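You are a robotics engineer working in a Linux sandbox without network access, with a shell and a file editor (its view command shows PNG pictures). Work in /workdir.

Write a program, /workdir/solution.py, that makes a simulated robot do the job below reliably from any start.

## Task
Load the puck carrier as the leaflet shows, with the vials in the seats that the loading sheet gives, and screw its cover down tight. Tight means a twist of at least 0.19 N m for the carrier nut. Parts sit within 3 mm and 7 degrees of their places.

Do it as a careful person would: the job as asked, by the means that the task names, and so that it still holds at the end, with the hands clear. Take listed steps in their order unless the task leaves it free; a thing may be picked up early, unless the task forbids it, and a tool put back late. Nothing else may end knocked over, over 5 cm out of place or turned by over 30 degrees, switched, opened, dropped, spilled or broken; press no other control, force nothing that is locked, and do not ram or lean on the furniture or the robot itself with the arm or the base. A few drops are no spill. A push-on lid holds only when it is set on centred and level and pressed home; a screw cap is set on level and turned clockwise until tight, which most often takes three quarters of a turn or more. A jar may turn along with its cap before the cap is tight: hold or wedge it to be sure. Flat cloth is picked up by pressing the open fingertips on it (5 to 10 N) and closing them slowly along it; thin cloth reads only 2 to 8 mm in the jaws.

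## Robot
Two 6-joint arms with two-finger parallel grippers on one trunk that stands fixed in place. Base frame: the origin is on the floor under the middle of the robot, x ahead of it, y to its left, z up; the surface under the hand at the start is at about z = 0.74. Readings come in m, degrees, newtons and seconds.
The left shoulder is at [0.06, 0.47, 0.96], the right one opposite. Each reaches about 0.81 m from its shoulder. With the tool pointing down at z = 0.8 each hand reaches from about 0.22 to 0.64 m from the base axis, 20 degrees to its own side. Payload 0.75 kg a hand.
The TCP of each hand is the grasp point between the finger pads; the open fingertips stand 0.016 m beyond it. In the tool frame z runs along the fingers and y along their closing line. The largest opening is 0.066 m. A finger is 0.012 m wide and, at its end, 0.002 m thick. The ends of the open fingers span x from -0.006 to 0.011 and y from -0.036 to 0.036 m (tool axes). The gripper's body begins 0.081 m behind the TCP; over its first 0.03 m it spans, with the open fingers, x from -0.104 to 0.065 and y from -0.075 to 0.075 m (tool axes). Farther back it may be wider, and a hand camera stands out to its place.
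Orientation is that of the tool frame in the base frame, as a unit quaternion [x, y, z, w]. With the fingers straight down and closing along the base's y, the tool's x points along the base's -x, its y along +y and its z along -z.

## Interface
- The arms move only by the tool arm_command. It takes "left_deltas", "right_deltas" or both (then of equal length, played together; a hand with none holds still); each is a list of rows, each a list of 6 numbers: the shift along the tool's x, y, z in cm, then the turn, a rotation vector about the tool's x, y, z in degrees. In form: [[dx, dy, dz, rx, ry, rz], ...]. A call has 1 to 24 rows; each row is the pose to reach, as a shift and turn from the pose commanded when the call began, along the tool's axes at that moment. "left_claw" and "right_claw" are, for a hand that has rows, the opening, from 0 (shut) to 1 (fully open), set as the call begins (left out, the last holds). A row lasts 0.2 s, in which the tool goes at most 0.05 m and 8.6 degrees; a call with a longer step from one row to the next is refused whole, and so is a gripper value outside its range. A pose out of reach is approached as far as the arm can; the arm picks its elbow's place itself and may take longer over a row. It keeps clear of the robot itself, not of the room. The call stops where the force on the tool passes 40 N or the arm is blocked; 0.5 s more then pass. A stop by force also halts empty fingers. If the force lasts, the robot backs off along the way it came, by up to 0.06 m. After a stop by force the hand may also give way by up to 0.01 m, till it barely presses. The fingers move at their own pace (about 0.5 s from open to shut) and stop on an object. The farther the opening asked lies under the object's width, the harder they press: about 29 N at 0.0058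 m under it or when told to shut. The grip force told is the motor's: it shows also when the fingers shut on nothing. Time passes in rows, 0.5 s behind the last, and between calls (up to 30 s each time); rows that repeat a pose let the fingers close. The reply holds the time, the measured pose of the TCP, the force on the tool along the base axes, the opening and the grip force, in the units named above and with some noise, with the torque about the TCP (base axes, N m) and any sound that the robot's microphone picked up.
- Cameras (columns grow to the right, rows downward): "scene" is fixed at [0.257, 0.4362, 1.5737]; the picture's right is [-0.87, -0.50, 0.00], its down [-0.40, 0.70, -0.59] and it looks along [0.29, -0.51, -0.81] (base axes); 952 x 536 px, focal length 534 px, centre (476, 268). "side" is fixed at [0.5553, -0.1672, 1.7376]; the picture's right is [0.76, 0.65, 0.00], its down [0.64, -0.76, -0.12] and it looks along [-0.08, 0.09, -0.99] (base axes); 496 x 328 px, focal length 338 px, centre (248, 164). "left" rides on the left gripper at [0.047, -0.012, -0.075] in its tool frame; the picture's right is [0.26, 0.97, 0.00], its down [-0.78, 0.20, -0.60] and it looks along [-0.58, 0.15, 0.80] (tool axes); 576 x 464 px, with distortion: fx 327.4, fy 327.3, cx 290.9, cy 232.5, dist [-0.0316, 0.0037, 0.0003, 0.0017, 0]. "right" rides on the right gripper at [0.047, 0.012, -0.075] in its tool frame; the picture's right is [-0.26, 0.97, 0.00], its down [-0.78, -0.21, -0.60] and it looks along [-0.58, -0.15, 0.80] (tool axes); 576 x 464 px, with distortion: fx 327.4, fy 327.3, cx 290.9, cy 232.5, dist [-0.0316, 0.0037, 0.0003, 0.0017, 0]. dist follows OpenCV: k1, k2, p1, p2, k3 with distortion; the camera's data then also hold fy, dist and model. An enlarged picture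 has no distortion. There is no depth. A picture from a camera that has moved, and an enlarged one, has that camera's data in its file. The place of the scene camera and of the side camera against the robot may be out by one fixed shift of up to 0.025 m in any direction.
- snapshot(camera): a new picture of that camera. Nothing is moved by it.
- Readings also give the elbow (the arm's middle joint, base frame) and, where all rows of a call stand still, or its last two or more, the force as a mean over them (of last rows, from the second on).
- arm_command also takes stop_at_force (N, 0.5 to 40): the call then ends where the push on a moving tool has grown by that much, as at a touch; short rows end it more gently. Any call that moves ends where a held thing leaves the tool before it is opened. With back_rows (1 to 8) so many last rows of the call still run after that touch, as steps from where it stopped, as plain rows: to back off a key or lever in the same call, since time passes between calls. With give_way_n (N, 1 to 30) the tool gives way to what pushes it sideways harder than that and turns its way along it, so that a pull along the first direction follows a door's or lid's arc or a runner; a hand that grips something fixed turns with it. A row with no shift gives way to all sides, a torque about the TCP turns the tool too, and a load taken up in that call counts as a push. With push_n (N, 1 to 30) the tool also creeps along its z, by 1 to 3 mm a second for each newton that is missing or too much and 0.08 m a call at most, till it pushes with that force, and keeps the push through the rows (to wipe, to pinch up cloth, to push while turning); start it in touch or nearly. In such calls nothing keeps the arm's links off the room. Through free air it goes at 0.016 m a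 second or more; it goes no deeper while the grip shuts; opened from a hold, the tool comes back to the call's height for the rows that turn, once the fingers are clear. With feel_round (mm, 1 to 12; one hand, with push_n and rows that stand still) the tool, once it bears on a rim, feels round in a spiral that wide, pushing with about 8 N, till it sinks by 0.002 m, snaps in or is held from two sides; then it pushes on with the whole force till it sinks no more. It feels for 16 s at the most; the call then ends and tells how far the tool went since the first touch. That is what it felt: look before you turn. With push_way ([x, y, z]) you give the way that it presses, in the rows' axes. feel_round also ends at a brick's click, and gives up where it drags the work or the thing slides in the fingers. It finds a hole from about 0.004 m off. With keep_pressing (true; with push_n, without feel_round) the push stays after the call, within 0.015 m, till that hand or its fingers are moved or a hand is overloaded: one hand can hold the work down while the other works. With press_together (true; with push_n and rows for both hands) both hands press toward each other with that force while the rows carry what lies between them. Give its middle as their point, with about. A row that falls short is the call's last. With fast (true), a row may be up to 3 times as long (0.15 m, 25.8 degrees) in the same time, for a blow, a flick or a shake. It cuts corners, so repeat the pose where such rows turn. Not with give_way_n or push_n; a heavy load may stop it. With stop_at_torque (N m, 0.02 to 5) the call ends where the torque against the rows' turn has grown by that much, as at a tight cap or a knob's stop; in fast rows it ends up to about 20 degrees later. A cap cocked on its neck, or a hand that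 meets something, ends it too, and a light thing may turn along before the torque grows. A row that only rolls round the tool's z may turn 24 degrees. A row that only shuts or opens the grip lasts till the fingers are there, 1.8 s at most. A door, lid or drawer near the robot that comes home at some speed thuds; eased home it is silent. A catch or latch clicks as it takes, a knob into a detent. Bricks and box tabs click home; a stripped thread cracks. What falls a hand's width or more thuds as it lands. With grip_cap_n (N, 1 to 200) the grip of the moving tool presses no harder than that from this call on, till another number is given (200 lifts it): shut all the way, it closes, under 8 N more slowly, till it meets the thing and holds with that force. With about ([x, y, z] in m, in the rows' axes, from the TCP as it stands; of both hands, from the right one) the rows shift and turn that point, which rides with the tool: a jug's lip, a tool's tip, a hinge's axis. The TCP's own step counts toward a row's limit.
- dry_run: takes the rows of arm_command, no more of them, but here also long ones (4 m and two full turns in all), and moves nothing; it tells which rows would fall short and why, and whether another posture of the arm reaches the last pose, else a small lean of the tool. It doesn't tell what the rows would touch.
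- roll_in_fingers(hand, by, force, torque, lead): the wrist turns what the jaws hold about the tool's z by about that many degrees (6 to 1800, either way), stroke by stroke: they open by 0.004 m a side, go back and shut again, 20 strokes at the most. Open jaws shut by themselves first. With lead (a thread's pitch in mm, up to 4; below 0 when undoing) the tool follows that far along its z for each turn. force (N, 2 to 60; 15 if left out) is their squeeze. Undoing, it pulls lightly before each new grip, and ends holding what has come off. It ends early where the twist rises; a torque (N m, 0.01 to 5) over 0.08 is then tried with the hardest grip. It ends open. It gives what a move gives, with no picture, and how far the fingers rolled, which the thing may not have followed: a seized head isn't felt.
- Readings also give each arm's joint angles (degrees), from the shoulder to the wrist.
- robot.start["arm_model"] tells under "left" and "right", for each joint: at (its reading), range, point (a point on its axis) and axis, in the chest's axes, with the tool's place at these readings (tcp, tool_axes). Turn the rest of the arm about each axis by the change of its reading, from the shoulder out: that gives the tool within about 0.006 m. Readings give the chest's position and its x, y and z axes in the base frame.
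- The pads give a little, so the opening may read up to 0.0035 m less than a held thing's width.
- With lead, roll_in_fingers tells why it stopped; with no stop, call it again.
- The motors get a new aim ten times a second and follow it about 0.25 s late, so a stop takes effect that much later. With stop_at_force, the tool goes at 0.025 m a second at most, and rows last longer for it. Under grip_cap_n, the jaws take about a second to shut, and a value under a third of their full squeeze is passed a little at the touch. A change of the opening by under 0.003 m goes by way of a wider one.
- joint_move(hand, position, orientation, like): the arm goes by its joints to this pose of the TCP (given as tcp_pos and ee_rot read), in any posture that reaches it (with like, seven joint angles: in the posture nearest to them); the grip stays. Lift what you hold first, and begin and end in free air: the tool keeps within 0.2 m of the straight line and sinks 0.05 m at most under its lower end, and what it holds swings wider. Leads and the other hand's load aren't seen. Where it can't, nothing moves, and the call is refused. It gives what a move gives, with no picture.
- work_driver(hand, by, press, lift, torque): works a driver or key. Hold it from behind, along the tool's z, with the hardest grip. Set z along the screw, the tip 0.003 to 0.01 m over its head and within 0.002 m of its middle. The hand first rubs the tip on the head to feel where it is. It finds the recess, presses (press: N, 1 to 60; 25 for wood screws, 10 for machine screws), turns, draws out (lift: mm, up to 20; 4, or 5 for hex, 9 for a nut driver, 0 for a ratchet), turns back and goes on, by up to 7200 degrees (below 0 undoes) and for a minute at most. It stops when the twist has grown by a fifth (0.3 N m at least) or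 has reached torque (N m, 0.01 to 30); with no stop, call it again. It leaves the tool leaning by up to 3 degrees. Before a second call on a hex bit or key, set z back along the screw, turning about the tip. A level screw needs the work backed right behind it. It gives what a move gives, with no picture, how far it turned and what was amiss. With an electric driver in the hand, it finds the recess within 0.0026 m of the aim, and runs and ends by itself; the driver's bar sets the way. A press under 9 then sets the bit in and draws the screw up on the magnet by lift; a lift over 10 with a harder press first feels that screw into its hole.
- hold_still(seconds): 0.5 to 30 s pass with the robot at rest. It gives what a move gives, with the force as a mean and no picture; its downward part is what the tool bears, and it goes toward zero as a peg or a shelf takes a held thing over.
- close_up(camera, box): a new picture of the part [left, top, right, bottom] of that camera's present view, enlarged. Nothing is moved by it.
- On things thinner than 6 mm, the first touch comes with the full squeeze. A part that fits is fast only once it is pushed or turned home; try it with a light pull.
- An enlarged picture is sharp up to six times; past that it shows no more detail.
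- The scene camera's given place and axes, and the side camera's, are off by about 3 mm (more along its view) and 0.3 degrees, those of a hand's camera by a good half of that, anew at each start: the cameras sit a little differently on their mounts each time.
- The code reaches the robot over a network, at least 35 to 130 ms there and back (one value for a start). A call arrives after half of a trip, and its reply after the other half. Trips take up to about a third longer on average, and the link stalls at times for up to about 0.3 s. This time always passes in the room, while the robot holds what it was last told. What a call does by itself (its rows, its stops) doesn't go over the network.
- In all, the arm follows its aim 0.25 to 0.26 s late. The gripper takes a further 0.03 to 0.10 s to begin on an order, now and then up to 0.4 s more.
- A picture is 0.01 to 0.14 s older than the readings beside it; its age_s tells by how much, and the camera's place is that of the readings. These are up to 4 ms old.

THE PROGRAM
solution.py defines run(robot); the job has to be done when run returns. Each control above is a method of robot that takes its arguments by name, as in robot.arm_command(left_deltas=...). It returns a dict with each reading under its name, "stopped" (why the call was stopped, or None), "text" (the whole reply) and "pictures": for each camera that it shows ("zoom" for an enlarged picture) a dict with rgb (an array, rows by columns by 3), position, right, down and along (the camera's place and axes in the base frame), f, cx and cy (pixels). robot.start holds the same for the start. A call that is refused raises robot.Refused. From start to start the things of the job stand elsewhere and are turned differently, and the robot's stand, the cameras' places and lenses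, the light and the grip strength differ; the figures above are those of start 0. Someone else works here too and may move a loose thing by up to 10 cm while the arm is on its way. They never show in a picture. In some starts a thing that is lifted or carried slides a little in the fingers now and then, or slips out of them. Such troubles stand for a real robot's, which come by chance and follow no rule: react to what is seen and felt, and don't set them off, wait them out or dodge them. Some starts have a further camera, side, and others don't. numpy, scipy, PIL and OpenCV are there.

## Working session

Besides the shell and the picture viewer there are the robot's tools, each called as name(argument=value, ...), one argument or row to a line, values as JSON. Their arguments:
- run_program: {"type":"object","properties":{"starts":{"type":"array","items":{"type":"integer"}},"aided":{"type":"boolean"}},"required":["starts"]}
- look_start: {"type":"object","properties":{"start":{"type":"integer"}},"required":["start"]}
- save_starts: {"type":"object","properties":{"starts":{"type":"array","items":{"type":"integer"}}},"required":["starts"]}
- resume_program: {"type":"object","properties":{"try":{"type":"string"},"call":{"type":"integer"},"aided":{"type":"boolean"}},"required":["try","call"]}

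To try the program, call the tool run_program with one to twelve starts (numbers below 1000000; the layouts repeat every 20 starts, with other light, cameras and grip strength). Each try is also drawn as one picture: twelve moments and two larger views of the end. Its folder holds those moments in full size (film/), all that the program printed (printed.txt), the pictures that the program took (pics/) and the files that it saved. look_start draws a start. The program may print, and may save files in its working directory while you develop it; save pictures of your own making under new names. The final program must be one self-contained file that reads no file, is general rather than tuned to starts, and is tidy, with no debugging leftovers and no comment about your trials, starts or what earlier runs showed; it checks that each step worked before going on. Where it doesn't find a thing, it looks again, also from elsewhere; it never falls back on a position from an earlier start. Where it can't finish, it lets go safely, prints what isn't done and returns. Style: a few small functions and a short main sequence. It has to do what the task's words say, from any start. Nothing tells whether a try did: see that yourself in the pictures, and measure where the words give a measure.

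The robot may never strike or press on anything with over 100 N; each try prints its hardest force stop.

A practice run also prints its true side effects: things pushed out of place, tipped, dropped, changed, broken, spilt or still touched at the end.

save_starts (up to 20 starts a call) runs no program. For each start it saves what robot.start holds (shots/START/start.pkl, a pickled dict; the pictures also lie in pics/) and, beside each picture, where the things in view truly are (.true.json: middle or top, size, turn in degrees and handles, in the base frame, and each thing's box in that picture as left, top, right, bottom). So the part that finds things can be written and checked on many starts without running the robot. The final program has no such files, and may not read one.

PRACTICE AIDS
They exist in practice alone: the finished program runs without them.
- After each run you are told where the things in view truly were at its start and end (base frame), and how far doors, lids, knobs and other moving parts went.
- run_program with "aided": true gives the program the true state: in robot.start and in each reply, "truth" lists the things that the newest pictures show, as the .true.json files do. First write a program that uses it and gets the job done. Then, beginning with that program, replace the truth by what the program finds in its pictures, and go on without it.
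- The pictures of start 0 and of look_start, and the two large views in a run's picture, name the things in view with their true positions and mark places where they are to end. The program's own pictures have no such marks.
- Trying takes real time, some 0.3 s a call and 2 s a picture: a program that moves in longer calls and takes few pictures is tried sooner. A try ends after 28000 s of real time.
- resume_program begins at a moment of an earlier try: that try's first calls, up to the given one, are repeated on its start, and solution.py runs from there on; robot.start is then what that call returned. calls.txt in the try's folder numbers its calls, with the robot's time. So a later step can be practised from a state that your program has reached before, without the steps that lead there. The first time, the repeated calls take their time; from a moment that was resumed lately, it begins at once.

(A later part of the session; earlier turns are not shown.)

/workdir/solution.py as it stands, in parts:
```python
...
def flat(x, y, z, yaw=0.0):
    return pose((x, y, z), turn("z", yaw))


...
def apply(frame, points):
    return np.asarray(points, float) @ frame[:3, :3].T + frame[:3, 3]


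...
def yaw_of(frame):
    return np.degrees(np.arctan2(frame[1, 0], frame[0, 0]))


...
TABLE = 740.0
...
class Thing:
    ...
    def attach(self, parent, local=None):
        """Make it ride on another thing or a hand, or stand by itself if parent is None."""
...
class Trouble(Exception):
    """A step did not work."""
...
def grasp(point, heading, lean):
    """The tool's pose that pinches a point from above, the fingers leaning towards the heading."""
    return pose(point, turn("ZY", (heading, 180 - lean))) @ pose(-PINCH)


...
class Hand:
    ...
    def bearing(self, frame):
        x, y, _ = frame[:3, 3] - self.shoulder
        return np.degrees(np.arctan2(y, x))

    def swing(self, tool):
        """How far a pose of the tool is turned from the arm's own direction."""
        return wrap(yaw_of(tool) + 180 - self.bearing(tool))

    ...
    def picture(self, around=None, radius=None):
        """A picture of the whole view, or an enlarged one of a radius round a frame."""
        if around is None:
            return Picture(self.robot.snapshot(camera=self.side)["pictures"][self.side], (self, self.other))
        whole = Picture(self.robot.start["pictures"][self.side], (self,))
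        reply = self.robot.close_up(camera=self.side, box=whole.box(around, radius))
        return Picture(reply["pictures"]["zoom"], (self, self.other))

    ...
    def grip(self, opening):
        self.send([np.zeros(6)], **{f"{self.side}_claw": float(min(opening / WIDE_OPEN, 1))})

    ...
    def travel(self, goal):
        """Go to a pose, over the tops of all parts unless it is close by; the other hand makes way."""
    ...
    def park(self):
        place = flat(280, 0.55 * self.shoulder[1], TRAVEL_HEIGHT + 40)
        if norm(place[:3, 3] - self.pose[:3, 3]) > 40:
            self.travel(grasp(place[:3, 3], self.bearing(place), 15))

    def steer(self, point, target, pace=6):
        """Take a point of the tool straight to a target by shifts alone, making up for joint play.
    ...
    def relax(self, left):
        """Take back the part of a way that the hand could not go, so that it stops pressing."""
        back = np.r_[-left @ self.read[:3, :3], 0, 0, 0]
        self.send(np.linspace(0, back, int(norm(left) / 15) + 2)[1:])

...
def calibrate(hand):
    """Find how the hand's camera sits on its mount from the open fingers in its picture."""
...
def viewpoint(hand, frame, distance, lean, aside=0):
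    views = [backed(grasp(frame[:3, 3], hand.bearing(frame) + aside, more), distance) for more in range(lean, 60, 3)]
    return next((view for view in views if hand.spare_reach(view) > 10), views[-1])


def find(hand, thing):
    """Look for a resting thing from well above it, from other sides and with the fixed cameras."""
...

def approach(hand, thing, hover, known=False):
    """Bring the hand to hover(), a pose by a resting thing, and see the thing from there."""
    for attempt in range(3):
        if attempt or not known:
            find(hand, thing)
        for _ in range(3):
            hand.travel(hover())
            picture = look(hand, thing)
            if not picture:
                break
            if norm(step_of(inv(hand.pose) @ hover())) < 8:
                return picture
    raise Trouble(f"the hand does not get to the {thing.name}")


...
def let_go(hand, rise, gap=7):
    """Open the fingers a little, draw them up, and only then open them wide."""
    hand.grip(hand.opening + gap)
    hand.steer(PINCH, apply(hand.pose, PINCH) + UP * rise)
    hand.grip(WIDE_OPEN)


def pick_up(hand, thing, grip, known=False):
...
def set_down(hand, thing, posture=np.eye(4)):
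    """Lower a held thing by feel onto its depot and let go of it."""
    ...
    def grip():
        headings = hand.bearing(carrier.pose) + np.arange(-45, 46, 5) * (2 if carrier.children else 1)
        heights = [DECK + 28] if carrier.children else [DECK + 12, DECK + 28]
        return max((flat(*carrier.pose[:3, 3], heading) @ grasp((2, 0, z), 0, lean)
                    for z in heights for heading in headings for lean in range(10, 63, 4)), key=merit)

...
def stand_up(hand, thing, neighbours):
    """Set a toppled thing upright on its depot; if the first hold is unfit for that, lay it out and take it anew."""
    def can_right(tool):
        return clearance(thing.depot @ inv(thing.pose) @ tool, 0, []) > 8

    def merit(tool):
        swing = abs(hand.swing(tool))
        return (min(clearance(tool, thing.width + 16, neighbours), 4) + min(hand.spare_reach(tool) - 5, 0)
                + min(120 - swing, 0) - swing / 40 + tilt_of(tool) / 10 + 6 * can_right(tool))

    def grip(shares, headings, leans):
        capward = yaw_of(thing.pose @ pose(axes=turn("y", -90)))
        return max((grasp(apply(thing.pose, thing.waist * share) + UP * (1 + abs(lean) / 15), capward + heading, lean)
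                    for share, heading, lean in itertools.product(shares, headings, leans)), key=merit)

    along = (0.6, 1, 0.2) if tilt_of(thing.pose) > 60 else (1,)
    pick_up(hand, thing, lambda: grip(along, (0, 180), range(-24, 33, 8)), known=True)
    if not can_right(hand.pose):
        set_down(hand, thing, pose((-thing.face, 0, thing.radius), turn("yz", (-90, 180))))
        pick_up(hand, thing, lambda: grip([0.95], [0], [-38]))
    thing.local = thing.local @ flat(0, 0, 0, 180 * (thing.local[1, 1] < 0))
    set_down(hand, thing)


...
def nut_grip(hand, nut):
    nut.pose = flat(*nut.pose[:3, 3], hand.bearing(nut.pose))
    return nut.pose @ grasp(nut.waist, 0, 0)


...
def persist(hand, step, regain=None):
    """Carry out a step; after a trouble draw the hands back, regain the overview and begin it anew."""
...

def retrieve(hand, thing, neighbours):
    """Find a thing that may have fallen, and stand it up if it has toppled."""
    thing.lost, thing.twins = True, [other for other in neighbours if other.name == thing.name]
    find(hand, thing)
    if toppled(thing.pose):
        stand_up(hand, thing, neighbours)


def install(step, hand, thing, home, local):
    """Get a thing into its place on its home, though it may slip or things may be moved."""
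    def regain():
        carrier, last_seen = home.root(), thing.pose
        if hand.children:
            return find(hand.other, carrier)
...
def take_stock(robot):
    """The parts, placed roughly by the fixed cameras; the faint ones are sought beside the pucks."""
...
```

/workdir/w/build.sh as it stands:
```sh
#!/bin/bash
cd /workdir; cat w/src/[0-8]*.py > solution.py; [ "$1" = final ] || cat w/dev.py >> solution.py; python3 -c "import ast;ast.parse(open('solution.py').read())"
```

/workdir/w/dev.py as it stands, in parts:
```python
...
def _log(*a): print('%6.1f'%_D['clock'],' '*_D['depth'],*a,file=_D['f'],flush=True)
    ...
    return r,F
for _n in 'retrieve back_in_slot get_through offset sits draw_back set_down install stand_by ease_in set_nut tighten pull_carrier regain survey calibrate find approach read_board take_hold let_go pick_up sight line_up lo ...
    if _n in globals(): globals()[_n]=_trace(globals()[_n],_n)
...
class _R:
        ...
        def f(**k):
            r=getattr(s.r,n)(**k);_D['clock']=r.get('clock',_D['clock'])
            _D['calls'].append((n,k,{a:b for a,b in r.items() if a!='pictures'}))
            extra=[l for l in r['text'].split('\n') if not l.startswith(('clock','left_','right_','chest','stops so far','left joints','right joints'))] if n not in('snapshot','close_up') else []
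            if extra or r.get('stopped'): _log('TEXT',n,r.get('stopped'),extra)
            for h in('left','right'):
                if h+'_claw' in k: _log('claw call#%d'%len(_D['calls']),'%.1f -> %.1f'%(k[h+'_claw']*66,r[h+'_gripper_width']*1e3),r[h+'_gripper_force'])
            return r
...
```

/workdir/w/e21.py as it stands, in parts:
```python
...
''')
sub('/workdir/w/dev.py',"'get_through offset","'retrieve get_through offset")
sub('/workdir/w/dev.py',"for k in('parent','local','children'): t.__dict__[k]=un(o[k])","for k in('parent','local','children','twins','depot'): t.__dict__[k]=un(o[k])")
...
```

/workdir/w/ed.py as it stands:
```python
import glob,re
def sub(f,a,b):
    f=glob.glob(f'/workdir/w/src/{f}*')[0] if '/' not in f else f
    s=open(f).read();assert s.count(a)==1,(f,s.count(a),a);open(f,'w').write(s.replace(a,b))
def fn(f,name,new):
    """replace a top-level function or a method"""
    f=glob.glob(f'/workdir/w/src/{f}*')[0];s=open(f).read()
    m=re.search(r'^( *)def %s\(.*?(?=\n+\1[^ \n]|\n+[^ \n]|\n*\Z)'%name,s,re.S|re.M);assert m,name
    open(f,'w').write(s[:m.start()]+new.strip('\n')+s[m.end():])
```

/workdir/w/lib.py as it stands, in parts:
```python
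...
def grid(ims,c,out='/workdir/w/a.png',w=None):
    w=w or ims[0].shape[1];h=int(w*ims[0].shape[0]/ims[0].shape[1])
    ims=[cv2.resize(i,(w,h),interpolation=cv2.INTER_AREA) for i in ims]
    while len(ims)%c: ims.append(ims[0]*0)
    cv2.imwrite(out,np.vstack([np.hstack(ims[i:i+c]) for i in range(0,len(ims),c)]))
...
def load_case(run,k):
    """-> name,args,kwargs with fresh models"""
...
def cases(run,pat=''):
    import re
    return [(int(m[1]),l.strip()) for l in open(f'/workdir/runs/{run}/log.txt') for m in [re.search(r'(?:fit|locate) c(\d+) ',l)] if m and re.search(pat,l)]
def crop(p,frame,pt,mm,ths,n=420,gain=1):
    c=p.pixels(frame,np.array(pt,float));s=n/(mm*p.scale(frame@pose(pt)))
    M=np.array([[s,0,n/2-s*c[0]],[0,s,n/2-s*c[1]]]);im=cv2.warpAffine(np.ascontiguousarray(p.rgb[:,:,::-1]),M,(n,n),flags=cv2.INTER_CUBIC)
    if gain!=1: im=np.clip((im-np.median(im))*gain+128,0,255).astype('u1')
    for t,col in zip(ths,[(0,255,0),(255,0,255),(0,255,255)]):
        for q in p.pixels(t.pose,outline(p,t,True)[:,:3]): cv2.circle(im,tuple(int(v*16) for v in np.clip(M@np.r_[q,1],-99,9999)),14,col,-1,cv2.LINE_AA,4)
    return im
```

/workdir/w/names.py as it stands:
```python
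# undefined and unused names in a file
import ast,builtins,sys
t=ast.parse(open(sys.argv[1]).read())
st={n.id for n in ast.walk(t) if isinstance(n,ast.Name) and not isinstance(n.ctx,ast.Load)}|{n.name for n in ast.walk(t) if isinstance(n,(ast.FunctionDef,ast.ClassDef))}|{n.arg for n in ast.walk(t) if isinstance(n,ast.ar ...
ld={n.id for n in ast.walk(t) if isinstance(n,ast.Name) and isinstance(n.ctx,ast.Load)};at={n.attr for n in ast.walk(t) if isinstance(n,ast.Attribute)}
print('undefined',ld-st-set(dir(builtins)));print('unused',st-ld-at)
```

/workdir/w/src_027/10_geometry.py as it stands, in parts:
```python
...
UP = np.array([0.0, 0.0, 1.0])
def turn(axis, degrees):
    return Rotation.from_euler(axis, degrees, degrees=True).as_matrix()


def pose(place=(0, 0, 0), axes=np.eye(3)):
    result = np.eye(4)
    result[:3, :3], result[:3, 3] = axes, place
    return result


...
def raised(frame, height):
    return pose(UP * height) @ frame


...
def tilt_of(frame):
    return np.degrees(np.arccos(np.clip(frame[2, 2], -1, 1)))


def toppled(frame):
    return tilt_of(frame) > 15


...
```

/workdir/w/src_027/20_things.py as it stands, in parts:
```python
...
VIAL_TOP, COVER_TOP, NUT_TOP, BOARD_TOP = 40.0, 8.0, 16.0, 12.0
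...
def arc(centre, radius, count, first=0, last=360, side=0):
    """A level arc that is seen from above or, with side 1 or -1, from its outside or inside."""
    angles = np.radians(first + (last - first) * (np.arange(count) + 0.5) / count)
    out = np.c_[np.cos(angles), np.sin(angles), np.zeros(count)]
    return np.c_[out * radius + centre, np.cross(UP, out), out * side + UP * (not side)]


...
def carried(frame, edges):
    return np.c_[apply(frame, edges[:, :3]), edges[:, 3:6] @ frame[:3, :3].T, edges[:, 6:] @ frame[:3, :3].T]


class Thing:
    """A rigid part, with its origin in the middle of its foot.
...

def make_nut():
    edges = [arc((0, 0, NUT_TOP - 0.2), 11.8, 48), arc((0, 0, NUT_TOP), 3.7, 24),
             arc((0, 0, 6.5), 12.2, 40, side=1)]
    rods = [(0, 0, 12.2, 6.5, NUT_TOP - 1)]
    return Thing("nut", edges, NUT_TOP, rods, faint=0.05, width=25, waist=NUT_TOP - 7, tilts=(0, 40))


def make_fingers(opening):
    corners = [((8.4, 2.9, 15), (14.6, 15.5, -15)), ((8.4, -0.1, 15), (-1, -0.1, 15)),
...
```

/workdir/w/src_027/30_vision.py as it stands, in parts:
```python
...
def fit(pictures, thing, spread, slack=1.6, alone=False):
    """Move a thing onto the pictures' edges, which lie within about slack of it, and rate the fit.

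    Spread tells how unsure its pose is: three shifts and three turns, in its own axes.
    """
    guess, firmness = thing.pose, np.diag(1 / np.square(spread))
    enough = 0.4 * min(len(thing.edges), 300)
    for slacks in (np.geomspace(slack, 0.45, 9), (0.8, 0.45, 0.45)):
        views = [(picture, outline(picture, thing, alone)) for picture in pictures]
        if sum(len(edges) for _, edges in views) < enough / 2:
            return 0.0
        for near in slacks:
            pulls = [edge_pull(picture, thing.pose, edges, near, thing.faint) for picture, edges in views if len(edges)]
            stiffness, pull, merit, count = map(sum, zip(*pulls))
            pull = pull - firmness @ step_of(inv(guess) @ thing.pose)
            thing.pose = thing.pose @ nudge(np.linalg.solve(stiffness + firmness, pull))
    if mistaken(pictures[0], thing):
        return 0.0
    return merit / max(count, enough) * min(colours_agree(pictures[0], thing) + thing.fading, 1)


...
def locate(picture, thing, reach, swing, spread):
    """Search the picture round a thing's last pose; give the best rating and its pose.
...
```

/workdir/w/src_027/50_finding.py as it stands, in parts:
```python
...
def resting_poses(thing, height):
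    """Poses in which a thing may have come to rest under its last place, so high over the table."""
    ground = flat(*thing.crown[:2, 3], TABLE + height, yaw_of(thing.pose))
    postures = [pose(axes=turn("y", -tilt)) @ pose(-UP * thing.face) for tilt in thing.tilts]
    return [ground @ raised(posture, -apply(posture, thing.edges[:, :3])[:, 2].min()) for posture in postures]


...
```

View /workdir/w/a.png

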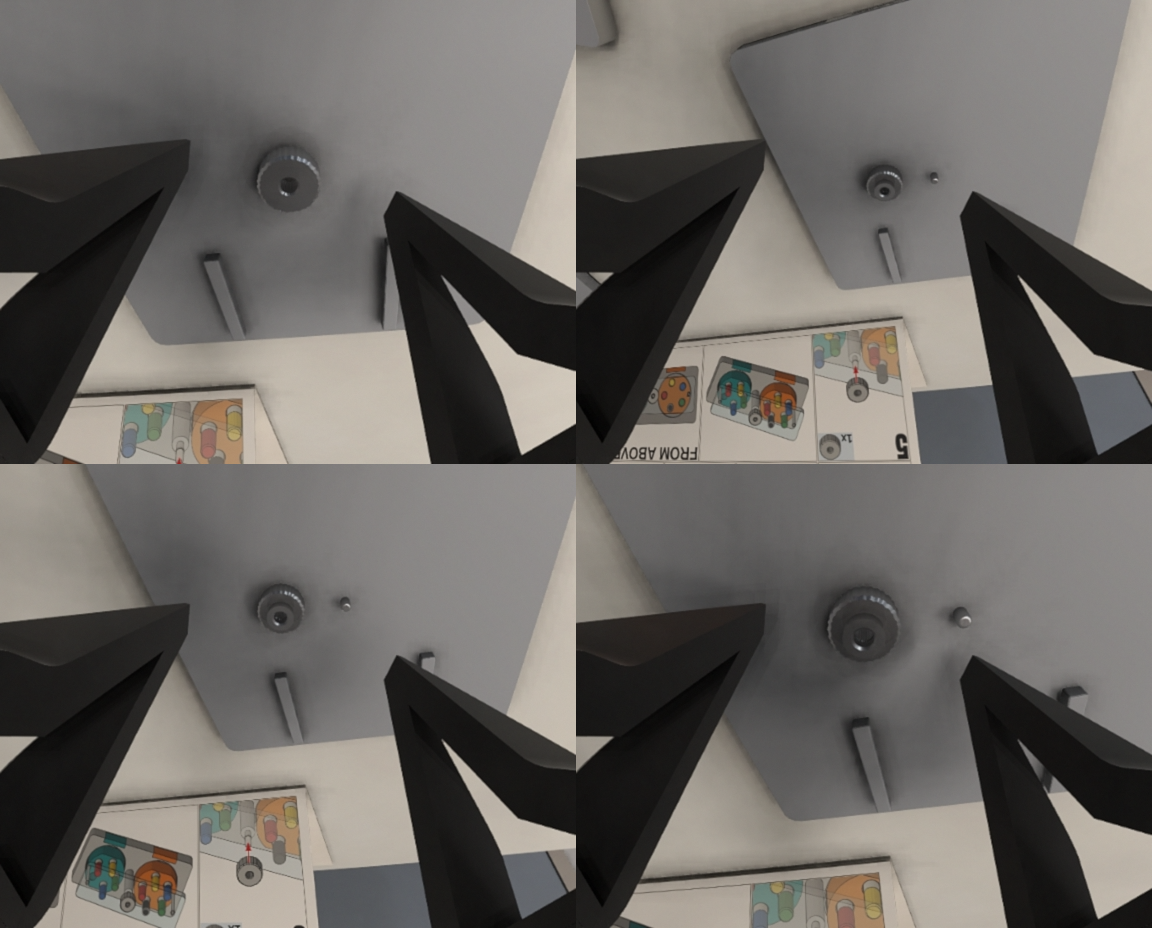

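```bash
cd /workdir && cat w/lib.py; cat > w/t24.py <<'EOF'
exec(open('/workdir/w/lib.py').read())
def nut2(rc=7):
    t=make_nut();flip=pose(UP*NUT_TOP,turn('x',180))
    under=[arc((0,0,NUT_TOP),rc,32),arc((0,0,NUT_TOP),3.7,24),arc((0,0,9.7),11.8,48)]
    t.edges=np.vstack([t.edges,carried(flip,np.vstack(under))]);t.bulk=[(0,0,rc,0.3,6)]
    return t
ims=[]
for c in(593,596,597,598):
    n,a,kw=load_case('027_start45',c);p,t=a[:2];r,F=locate(*a,**kw)
    for rc in(6.5,7,7.5,8):
        u=nut2(rc);u.pose=raised(F,22.5)@pose(axes=turn('y',180));r2=fit([p],u,(5,5,5,.3,.3,.1));print(c,'%.2f'%r,rc,'%.2f'%r2,u.pose[:3,3])
    u=nut2(7.5);u.pose=raised(F,22.5)@pose(axes=turn('y',180));fit([p],u,(5,5,5,.3,.3,.1))
    ims+=[crop(p,u.pose,(0,0,8),22,[],n=300),crop(p,u.pose,(0,0,8),22,[u],n=300)]
grid(ims,4)
EOF
python3 w/t24.py
```

```text
import glob,pickle,sys,time,os
for _f in sorted(glob.glob('/workdir/w/src/[0-8]*.py')): exec(compile(open(_f).read(),_f,'exec'))
np.set_printoptions(precision=2,suppress=True,linewidth=200)
def tool(r,h): return pose(np.array(r[h+'_tcp_pos'])*1000,Rotation.from_quat(r[h+'_ee_rot']).as_matrix())
class FakeHand:
    def __init__(s,r,h,d): s.pose=tool(r,h);s.mount=inv(s.pose)@camera_pose(d);s.children=[];s.opening=r[h+'_gripper_width']*1000
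def draw(rgb,pic,ths,s=1,all=False):
    im=cv2.resize(np.ascontiguousarray(rgb[:,:,::-1]),None,fx=s,fy=s,interpolation=cv2.INTER_CUBIC)
    for t in ths:
        for q in pic.pixels(t.pose,(t.edges if all else outline(pic,t))[:,:3]): cv2.circle(im,tuple(int(v) for v in np.clip((q+.5)*s-.5,-99,9999)*16),12,(0,255,0),-1,cv2.LINE_AA,4)
    return im
def grid(ims,c,out='/workdir/w/a.png',w=None):
    w=w or ims[0].shape[1];h=int(w*ims[0].shape[0]/ims[0].shape[1])
    ims=[cv2.resize(i,(w,h),interpolation=cv2.INTER_AREA) for i in ims]
    while len(ims)%c: ims.append(ims[0]*0)
    cv2.imwrite(out,np.vstack([np.hstack(ims[i:i+c]) for i in range(0,len(ims),c)]))
def remake(name):
    w=name.split()
    if w[0]=='fallen': return make_lying(make_vial(w[1]))
    return {'carrier':make_carrier,'cover':make_cover,'nut':make_nut,'board':make_board}[w[-1]]() if w[-1] in('carrier','cover','nut','board') else make_puck(w[0]) if w[-1]=='puck' else make_vial(w[0]) if w[-1]=='vial' else None
def load_case(run,k):
    """-> name,args,kwargs with fresh models"""
    d=f'/workdir/runs/{run}/raw/';name,a,kw=pickle.load(open(d+'c%04d.pkl'%k,'rb'));memo={}
    def un(o):
        if isinstance(o,dict) and '@' in o:
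            if id(o) in memo: return memo[id(o)]
            c=o['@']
            if c=='Thing':
                t=remake(o['name']);fresh=t is not None;t=t or Thing.__new__(Thing);memo[id(o)]=t
                for k,v in o.items():
                    if k!='@' and (not fresh or k in('parent','local','children','twins')): t.__dict__[k]=un(v)
                return t
            if c=='Hand':
                t=memo[id(o)]=Hand.__new__(Hand)
                for k,v in o.items():
                    if k!='@': t.__dict__[k]=un(v)
                return t
            rgb=cv2.imread(d+'%03d.png'%o['id'])[:,:,::-1]
            P=o['pose']
            t=memo[id(o)]=Picture(dict(rgb=rgb,f=o['focal'][0],fy=o['focal'][1],cx=o['centre'][0]+.5,cy=o['centre'][1]+.5,dist=o['distortion'],position=P[:3,3]/1000,right=P[:3,0],down=P[:3,1],along=P[:3,2]))
            t.hands=un(o['hands']);t.rgb=rgb;t.id=o['id']
            return t
        if isinstance(o,(list,tuple)): return type(o)(un(x) for x in o)
        return o
    return name,un(a),kw
def cases(run,pat=''):
    import re
    return [(int(m[1]),l.strip()) for l in open(f'/workdir/runs/{run}/log.txt') for m in [re.search(r'(?:fit|locate) c(\d+) ',l)] if m and re.search(pat,l)]
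def crop(p,frame,pt,mm,ths,n=420,gain=1):
    c=p.pixels(frame,np.array(pt,float));s=n/(mm*p.scale(frame@pose(pt)))
    M=np.array([[s,0,n/2-s*c[0]],[0,s,n/2-s*c[1]]]);im=cv2.warpAffine(np.ascontiguousarray(p.rgb[:,:,::-1]),M,(n,n),flags=cv2.INTER_CUBIC)
    if gain!=1: im=np.clip((im-np.median(im))*gain+128,0,255).astype('u1')
    for t,col in zip(ths,[(0,255,0),(255,0,255),(0,255,255)]):
        for q in p.pixels(t.pose,outline(p,t,True)[:,:3]): cv2.circle(im,tuple(int(v*16) for v in np.clip(M@np.r_[q,1],-99,9999)),14,col,-1,cv2.LINE_AA,4)
    return im
593 0.56 6.5 0.49 [542.79 166.   750.84]
593 0.56 7 0.51 [542.66 165.92 750.71]
593 0.56 7.5 0.55 [543.56 165.6  748.94]
593 0.56 8 0.58 [544.51 165.26 747.3 ]
596 0.51 6.5 0.47 [534.74 169.18 760.59]
596 0.51 7 0.49 [534.84 169.05 759.82]
596 0.51 7.5 0.51 [535.   168.98 759.46]
596 0.51 8 0.53 [534.78 169.16 760.5 ]
597 0.52 6.5 0.46 [532.18 170.89 766.34]
597 0.52 7 0.48 [532.23 170.88 766.12]
597 0.52 7.5 0.49 [532.17 170.95 766.38]
597 0.52 8 0.51 [532.08 170.93 766.58]
598 0.51 6.5 0.46 [532.46 170.63 765.61]
598 0.51 7 0.48 [532.49 170.67 765.4 ]
598 0.51 7.5 0.48 [532.44 170.7  765.52]
598 0.51 8 0.50 [532.46 170.68 765.6 ]
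```

View /workdir/w/a.png

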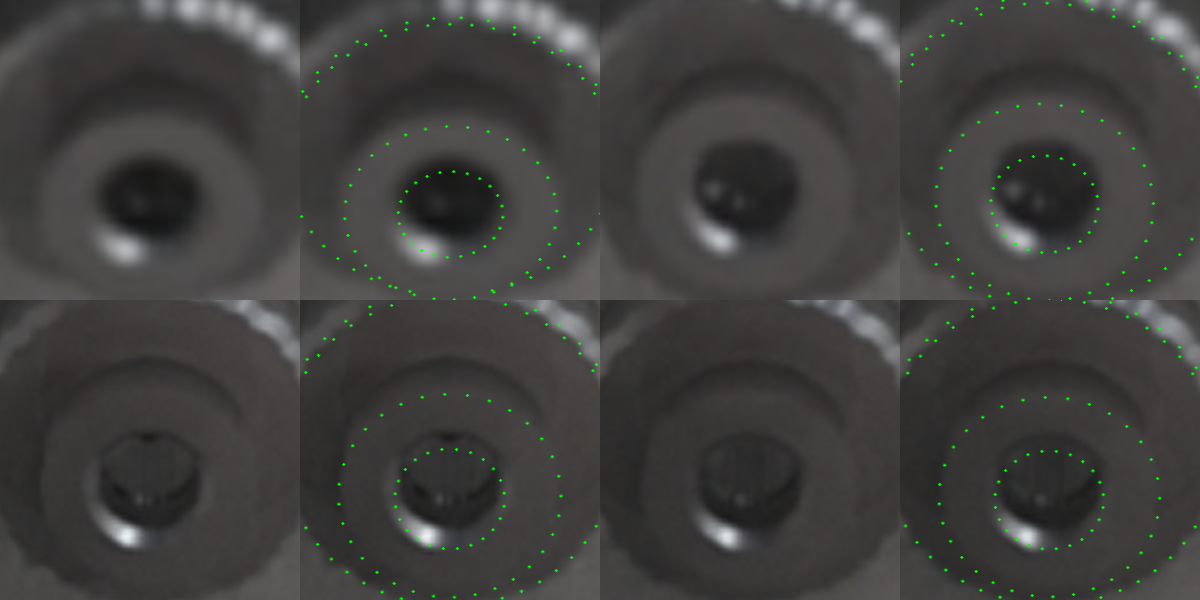

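```bash
cd /workdir && cat > w/t24.py <<'EOF'
exec(open('/workdir/w/lib.py').read())
def nut2(rc=8,hc=5,rr=11.8,zt=.5,rh=3.7):
    t=make_nut();flip=pose(UP*NUT_TOP,turn('x',180))
    under=[arc((0,0,NUT_TOP),rc,16),arc((0,0,NUT_TOP),rh,24),arc((0,0,16-hc),rr,48),arc((0,0,16-hc),rc,32,side=1),arc((0,0,zt),12.2,40,side=1)]
    t.edges=carried(flip,np.vstack(under));t.bulk=[(0,0,rc,0.3,hc-.3)]
    return t
C=[]
for c,l in cases('027_start45','nut'):
    if c<593 or c>617 or 'locate' not in l or float(l.split(']')[0].split()[-1])>5: continue
    n,a,kw=load_case('027_start45',c);p,t=a[:2];r,F=locate(*a,**kw);C.append((p,F,r))
def sc(k):
    o=[]
    for p,F,r in C:
        u=nut2(**k);u.pose=raised(F,21)@pose(axes=turn('y',180));o.append(fit([p],u,(5,5,5,.3,.3,.1)))
    return np.mean(o)
k=dict(rc=8,hc=5,rr=11.8,zt=.5,rh=3.7)
print(len(C),np.mean([c[2] for c in C]))
for it in range(2):
  for n,V in dict(hc=(3.5,4,4.5,5,5.5,6),rc=(7.5,8,8.5),rr=(11.4,11.8,12.2),zt=(0,.5,1.5),rh=(3.3,3.7,4)).items():
    s=[sc({**k,n:v}) for v in V];k[n]=V[int(np.argmax(s))];print(n,np.round(s,3)*100)
print(k)
ims=[]
for p,F,r in C[:4]:
    u=nut2(**k);u.pose=raised(F,21)@pose(axes=turn('y',180));fit([p],u,(5,5,5,.3,.3,.1))
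    ims+=[crop(p,u.pose,(0,0,8),36,[u],n=280)]
grid(ims,4)
EOF
python3 w/t24.py
```

```text
14 0.5270749966581881
hc [53.5 52.5 51.3 50.3 49.1 49.2]
rc [55.9 53.5 51.1]
rr [54.2 55.9 56.5]
zt [56.3 56.5 56.9]
rh [55.5 56.9 55. ]
hc [56.9 57.2 56.5 54.9 52.9 50.6]
rc [57.2 56.8 54.3]
rr [50.4 54.6 57.2]
zt [56.5 56.7 57.2]
rh [56.  57.2 54.7]
{'rc': 7.5, 'hc': 4, 'rr': 12.2, 'zt': 1.5, 'rh': 3.7}
```

```bash
cd /workdir && cat > w/e34.py <<'EOF'
exec(open('w/ed.py').read())
fn('20','make_nut','''def make_nut():
    below = [arc((0, 0, -z), radius, count) for z, radius, count in
             ((0, 3.7, 32), (0, 7.6, 12), (4, 7.6, 32), (4, 12.2, 48), (NUT_TOP - 1.5, 12.2, 40))]
    edges = [arc((0, 0, NUT_TOP - 0.2), 11.8, 48), arc((0, 0, NUT_TOP), 3.7, 24),
             arc((0, 0, 6.5), 12.2, 40, side=1), carried(pose(axes=turn("x", 180)), np.vstack(below))]
    rods, bulk = [(0, 0, 12.2, 6.5, NUT_TOP - 1)], [(0, 0, 7.6, 0.2, 4)]
    return Thing("nut", edges, NUT_TOP, rods, bulk, faint=0.05, width=25, waist=NUT_TOP - 7, tilts=(0, 40, 90, 180))
''')
sub('30','enough = 0.4 * min(len(thing.edges), 300)','enough = 0.4 * min(np.sum(thing.edges[:, 8] >= 0), 300)')
EOF
python3 w/e34.py; cat > w/t25.py <<'EOF'
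exec(open('/workdir/w/lib.py').read())
def go(run,c):
    n,a,kw=load_case(run,c);p,t=a[:2];r,F=locate(*a,**kw);t.pose=F;o=[]
    for g in resting_poses(t,6):
        t.pose=g;tilt=5 if toppled(g) else .25
        r,G=locate(p,t,30,180,(15,15,10,tilt,tilt,.1));o.append('%.2f(z%.0f t%.0f)'%(r,G[2,3],tilt_of(G)))
    print(run,c,'d%.0f'%norm(p.pose[:3,3]-F[:3,3]),*o,flush=True)
for c in(593,596,597,598,600,603): go('027_start45',c)
for run in sorted(glob.glob('runs/027_*'))[:9]:
    run=run[5:];C=[c for c,l in cases(run,r'nut \((40, 12|20, 6)')][:2]
    for c in C: go(run,c)
EOF
python3 w/t25.py
```

```text
027_start45 593 d273 0.54(z725 t0) 0.49(z732 t35) 0.44(z739 t89) 0.56(z766 t174)
027_start45 596 d206 0.52(z737 t0) 0.50(z744 t31) 0.37(z750 t78) 0.59(z750 t176)
027_start45 597 d124 0.52(z745 t0) 0.48(z748 t44) 0.27(z759 t88) 0.58(z760 t178)
027_start45 598 d132 0.51(z744 t0) 0.48(z747 t29) 0.24(z760 t90) 0.57(z759 t178)
027_start45 600 d237 0.55(z734 t0) 0.50(z741 t33) 0.40(z743 t83) 0.58(z744 t173)
027_start45 603 d222 0.55(z737 t0) 0.50(z743 t31) 0.29(z758 t94) 0.55(z767 t178)
027_start1010 576 d209 0.50(z761 t0) 0.50(z746 t33) 0.26(z752 t86) 0.42(z769 t169)
027_start1010 577 d134 0.51(z751 t0) 0.54(z749 t44) 0.36(z759 t80) 0.41(z771 t173)
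027_start2011 557 d219 0.43(z757 t0) 0.46(z741 t39) 0.30(z758 t90) 0.39(z754 t167)
027_start2011 558 d144 0.50(z749 t0) 0.57(z748 t45) 0.26(z746 t90) 0.38(z772 t173)
027_start40 577 d230 0.47(z746 t0) 0.47(z739 t31) 0.27(z754 t82) 0.39(z771 t171)
027_start40 578 d123 0.45(z756 t0) 0.53(z751 t48) 0.30(z758 t79) 0.37(z772 t175)
027_start41 534 d219 0.49(z760 t0) 0.53(z739 t33) 0.28(z755 t87) 0.42(z755 t167)
027_start41 535 d141 0.53(z752 t0) 0.57(z748 t43) 0.35(z758 t80) 0.41(z770 t171)
027_start42 549 d226 0.55(z757 t0) 0.55(z742 t31) 0.30(z759 t86) 0.46(z768 t172)
027_start42 550 d135 0.55(z751 t0) 0.58(z751 t48) 0.28(z746 t88) 0.44(z769 t172)
027_start43 555 d224 0.38(z755 t0) 0.41(z760 t35) 0.34(z764 t74) 0.36(z748 t167)
027_start43 556 d138 0.47(z748 t0) 0.50(z750 t47) 0.26(z749 t92) 0.36(z772 t172)
027_start44 550 d226 0.50(z761 t0) 0.51(z743 t38) 0.35(z756 t89) 0.40(z768 t175)
027_start44 551 d129 0.49(z753 t0) 0.60(z751 t42) 0.27(z754 t82) 0.43(z771 t168)
027_start45 590 d219 0.50(z764 t0) 0.50(z744 t36) 0.29(z764 t92) 0.41(z769 t170)
027_start45 591 d138 0.50(z750 t0) 0.57(z749 t46) 0.34(z760 t83) 0.39(z769 t170)
027_start46 562 d210 0.53(z751 t0) 0.53(z740 t33) 0.33(z766 t80) 0.46(z770 t172)
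027_start46 563 d136 0.53(z754 t0) 0.54(z749 t39) 0.36(z759 t83) 0.41(z767 t170)
```

```bash
cd /workdir && cat > w/t26.py <<'EOF'
exec(open('/workdir/w/lib.py').read())
ims=[]
for run,c in(('027_start44',551),('027_start2011',558),('027_start41',534)):
    n,a,kw=load_case(run,c);p,t=a[:2];r,F=locate(*a,**kw);t.pose=F
    ims.append(crop(p,F,(0,0,10),44,[],n=300,gain=2))
    for g in resting_poses(t,6)[:2]:
        t.pose=g;tilt=5 if toppled(g) else .25
        r,t.pose=locate(p,t,30,180,(15,15,10,tilt,tilt,.1));ims.append(crop(p,F,(0,0,10),44,[t],n=300,gain=2))
grid(ims,3)
EOF
python3 w/t26.py
```

```text
(no output)
```

View /workdir/w/a.png

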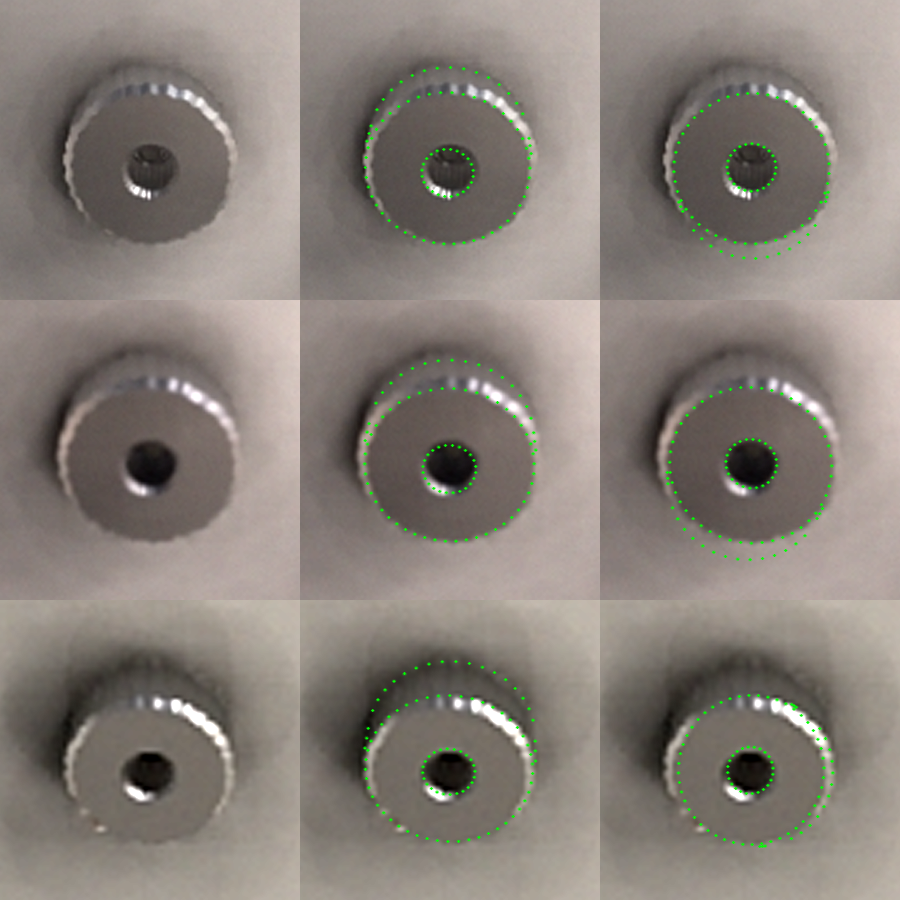

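```bash
cd /workdir && cat > w/e35.py <<'EOF'
exec(open('w/ed.py').read())
sub('50','''def approach(''','''def study(hand, thing):
    """Tell from three sides at which tilt a fallen thing rests; one view leaves that in doubt."""
    def seen(picture, frame, swing):
        thing.pose, tilt = frame, 5 if swing and toppled(frame) else 0.5
        return locate(picture, thing, 30, swing, (15, 15, 10, tilt, tilt, 0.1))

    pictures, found = [], thing.pose
    for lean, aside in ((25, -45), (25, 45), (10, 0)):
        hand.travel(viewpoint(hand, thing.crown, 90, lean, aside))
        pictures.append(hand.picture(thing.crown, 70))
    guesses = resting_poses(thing, apply(found, thing.edges[:, :3])[:, 2].min() - TABLE)
    candidates = [found] + [seen(picture, guess, 180)[1] for picture in pictures for guess in guesses]
    best = max(candidates, key=lambda frame: sum(seen(picture, frame, 0)[0] for picture in pictures))
    thing.pose = seen(pictures[-1], best, 0)[1]


def approach(''')
fn('60','set_down','''def set_down(hand, thing, posture=np.eye(4), tipped=0):
    """Lower a held thing by feel onto its depot and let go of it; if tipped, it rights itself."""
    foot, place = thing.local[:3, 3], thing.depot @ pose(axes=turn("y", tipped)) @ posture
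    hand.travel(raised(place, 25) @ inv(thing.local))
    for _ in range(12):
        left = hand.steer(foot, np.r_[place[:2, 3], thing.pose[2, 3] - 4])
        if left[2] < -2 and hand.force > 5:
            break
    hand.relax(left)
    thing.attach(None)
    thing.pose = thing.depot @ posture
    let_go(hand, 45, gap=16)
''')
sub('70','''        capward = yaw_of(''','''        if tilt_of(thing.pose) > 135:
            thing.pose = pose(thing.pose[:3, 3], turn("yz", (-179, hand.bearing(thing.pose) + 100)))
        capward = yaw_of(''')
sub('70','''    along = (0.6, 1, 0.2) if tilt_of(thing.pose) > 60 else (1,)
    pick_up(hand, thing, lambda: grip(along, (0, 180), range(-24, 33, 8)), known=True)
    if not can_right(hand.pose):
        set_down(hand, thing, pose((-thing.face, 0, thing.radius), turn("yz", (-90, 180))))
''','''    tilt, tipped = tilt_of(thing.pose), 0 if thing.slim else 10
    along = (0.6, 1, 0.2) if thing.slim and tilt > 60 else (1,)
    headings, leans = ([0], [-38]) if tilt > 135 else ((0, 180), range(-24, 33, 8))
    pick_up(hand, thing, lambda: grip(along, headings, leans), known=True)
    if not can_right(hand.pose):
        set_down(hand, thing, pose((-thing.face, 0, thing.radius), turn("yz", (-90, 180))), tipped)
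''')
sub('70','''(thing.local[1, 1] < 0))
    set_down(hand, thing)''','''(thing.local[1, 1] < 0))
    set_down(hand, thing, tipped=tipped)''')
fn('80','retrieve','''def retrieve(hand, thing, neighbours):
    """Find a thing that may have fallen, and stand it up if it has toppled."""
    thing.twins = [other for other in neighbours if other.name == thing.name]
    for _ in range(3):
        thing.lost = True
        find(hand, thing)
        if thing.round:
            study(hand, thing)
        if not toppled(thing.pose):
            return
        stand_up(hand, thing, neighbours)
    raise Trouble(f"the {thing.name} does not stay upright")
''')
sub('/workdir/w/dev.py',"'retrieve back_in_slot","'study retrieve back_in_slot")
EOF
python3 w/e35.py; cat > w/x_nut.py <<'EOF'
def load_carrier(robot,left,right):
    for hand in (left, right):
        hand.park();calibrate(hand)
    carrier, board, pucks, cover, nut = take_stock(robot)
    for p,at in zip(pucks.values(),((300,-40),(250,40))):
        pick_up(left,p,lambda:p.pose@min([grasp(p.waist,h,8) for h in(0,180)],key=lambda g:abs(left.swing(p.pose@g)+20)))
        d=p.depot;p.depot=flat(*at,TABLE,yaw_of(d));set_down(left,p);p.depot=d
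    nut.depot = flat(*pucks["orange"].depot[:3, 3], -90)
    for i,lean in enumerate((60,30,75,45)):
        first=[1]
        def step():
            pick_up(left,nut,lambda:nut_grip(left,nut))
            if not first: _log('!! RECOVERED');return set_down(left,nut)
            first.pop();at=(pucks['orange'].depot+pucks['teal'].depot)[:3,3]/2+[25,0,40]
            left.travel(grasp(at+[0,0,30],-100,lean));_log('!! DROP');left.grip(40);raise Trouble('test')
        persist(left,step,lambda:left.children or retrieve(left,nut,[]))
    yield 'pucks'
EOF
w/build.sh; cat w/x_nut.py >> solution.py; python3 w/names.py solution.py
```

```text
undefined set()
unused {'_restore', '__getattr__', '_', 'kw'}
```

run_program(
  starts=[45,3],
  aided=true,
)

```text
start 45: the program ran to its end; ended at 839 s after 336 calls; force stops 0; side effects: none; picture: runs/028_start45/film.png
truly, at the start (base frame, m): puck carrier middle [0.528, -0.019, 0.779], turned -88.0 degrees; orange vial puck middle [0.478, 0.156, 0.763], turned 79.0 degrees; teal vial puck middle [0.488, 0.276, 0.763], turned -89.0 degrees; red sample vial middle [0.588, -0.274, 0.763], turned 81.0 degrees; yellow sample vial middle [0.55, -0.191, 0.763], turned 81.0 degrees; blue sample vial middle [0.527, -0.341, 0.763], turned 81.0 degrees; green sample vial middle [0.6, -0.199, 0.763], turned 81.0 degrees; black sample vial middle [0.539, -0.266, 0.763], turned 81.0 degrees; green sample vial middle [0.533, -0.304, 0.763], turned 81.0 degrees; blue sample vial middle [0.576, -0.349, 0.763], turned 81.0 degrees; red sample vial middle [0.544, -0.229, 0.763], turned 81.0 degrees; yellow sample vial middle [0.582, -0.311, 0.763], turned 81.0 degrees; carrier cover middle [0.611, 0.205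, 0.763], turned -95.0 degrees; carrier nut middle [0.538, 0.211, 0.76], turned 85.0 degrees; vial board middle [0.504, -0.261, 0.746], turned -99.0 degrees; purple sample vial middle [0.594, -0.236, 0.763], turned 81.0 degrees
truly, at the end (base frame, m): puck carrier middle [0.528, -0.019, 0.779], turned -88.0 degrees; orange vial puck middle [0.308, -0.036, 0.751], turned 83.0 degrees; teal vial puck middle [0.257, 0.047, 0.751], turned -89.0 degrees; red sample vial middle [0.588, -0.274, 0.763], turned 81.0 degrees; yellow sample vial middle [0.55, -0.191, 0.763], turned 81.0 degrees; blue sample vial middle [0.527, -0.341, 0.763], turned 81.0 degrees; green sample vial middle [0.6, -0.199, 0.763], turned 81.0 degrees; black sample vial middle [0.539, -0.266, 0.763], turned 81.0 degrees; green sample vial middle [0.533, -0.304, 0.763], turned 81.0 degrees; blue sample vial middle [0.576, -0.349, 0.763], turned 81.0 degrees; red sample vial middle [0.544, -0.229, 0.763], turned 81.0 degrees; yellow sample vial middle [0.582, -0.311, 0.763], turned 81.0 degrees; carrier cover middle [0.611, 0.205, 0.763], turned -95.0 degrees; carrier nut middle [0.479, 0.162, 0.765], turned 2.0 degrees; vial board middle [0.504, -0.261, 0.746], turned -99.0 degrees; puck board middle [0.543, 0.211, 0.75], turned -95.0 degrees
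Trouble: test.
Trouble: the hand does not get to the nut.
Trouble: the hand does not get to the nut.
Trouble: the nut is not to be seen.
Trouble: the fingers missed the nut.
Trouble: the fingers missed the nut.
Trouble: the fingers missed the nut.
Trouble: the fingers missed the nut.
Giving up, since a step fails again and again. Not done: pucks, vials, cover, nut.

start 3: the program ran to its end; ended at 55 s after 31 calls; force stops 0; side effects: none; picture: runs/028_start3/film.png
truly, at the start (base frame, m): puck carrier middle [0.528, -0.046, 0.779], turned -99.0 degrees; orange vial puck middle [0.483, 0.165, 0.763], turned 81.0 degrees; teal vial puck middle [0.489, 0.285, 0.763], turned -87.0 degrees; red sample vial middle [0.625, -0.276, 0.763], turned 93.0 degrees; yellow sample vial middle [0.57, -0.203, 0.763], turned 93.0 degrees; blue sample vial middle [0.579, -0.355, 0.763], turned 93.0 degrees; green sample vial middle [0.62, -0.2, 0.763], turned 93.0 degrees; black sample vial middle [0.575, -0.279, 0.763], turned 93.0 degrees; green sample vial middle [0.577, -0.317, 0.763], turned 93.0 degrees; blue sample vial middle [0.629, -0.352, 0.763], turned 93.0 degrees; red sample vial middle [0.572, -0.241, 0.763], turned 93.0 degrees; yellow sample vial middle [0.627, -0.314, 0.763], turned 93.0 degrees; carrier cover middle [0.614, 0.219, 0.763], turned -93.0 degrees; carrier nut middle [0.541, 0.223, 0.76], turned 87.0 degrees; vial board middle [0.54, -0.281, 0.746], turned -87.0 degrees; puck board middle [0.546, 0.222, 0.75], turned -93.0 degrees
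truly, at the end (base frame, m): puck carrier middle [0.528, -0.046, 0.779], turned -99.0 degrees; orange vial puck middle [0.481, 0.169, 0.763], turned 82.0 degrees; teal vial puck middle [0.489, 0.285, 0.763], turned -87.0 degrees; red sample vial middle [0.625, -0.276, 0.763], turned 93.0 degrees; yellow sample vial middle [0.57, -0.203, 0.763], turned 93.0 degrees; blue sample vial middle [0.579, -0.355, 0.763], turned 93.0 degrees; green sample vial middle [0.62, -0.2, 0.763], turned 93.0 degrees; black sample vial middle [0.575, -0.279, 0.763], turned 93.0 degrees; green sample vial middle [0.577, -0.317, 0.763], turned 93.0 degrees; blue sample vial middle [0.629, -0.352, 0.763], turned 93.0 degrees; red sample vial middle [0.572, -0.241, 0.763], turned 93.0 degrees; yellow sample vial middle [0.627, -0.314, 0.763], turned 93.0 degrees; carrier cover middle [0.614, 0.219, 0.763], turned -93.0 degrees; carrier nut middle [0.541, 0.223, 0.76], turned 87.0 degrees; vial board middle [0.54, -0.281, 0.746], turned -87.0 degrees; puck board middle [0.546, 0.222, 0.75], turned -93.0 degrees
Giving up, since the left arm was stopped: stopped in row 9 (left hand): the held thing left the tool; the commanded pose is now the measured one. Not done: pucks, vials, cover, nut.
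```

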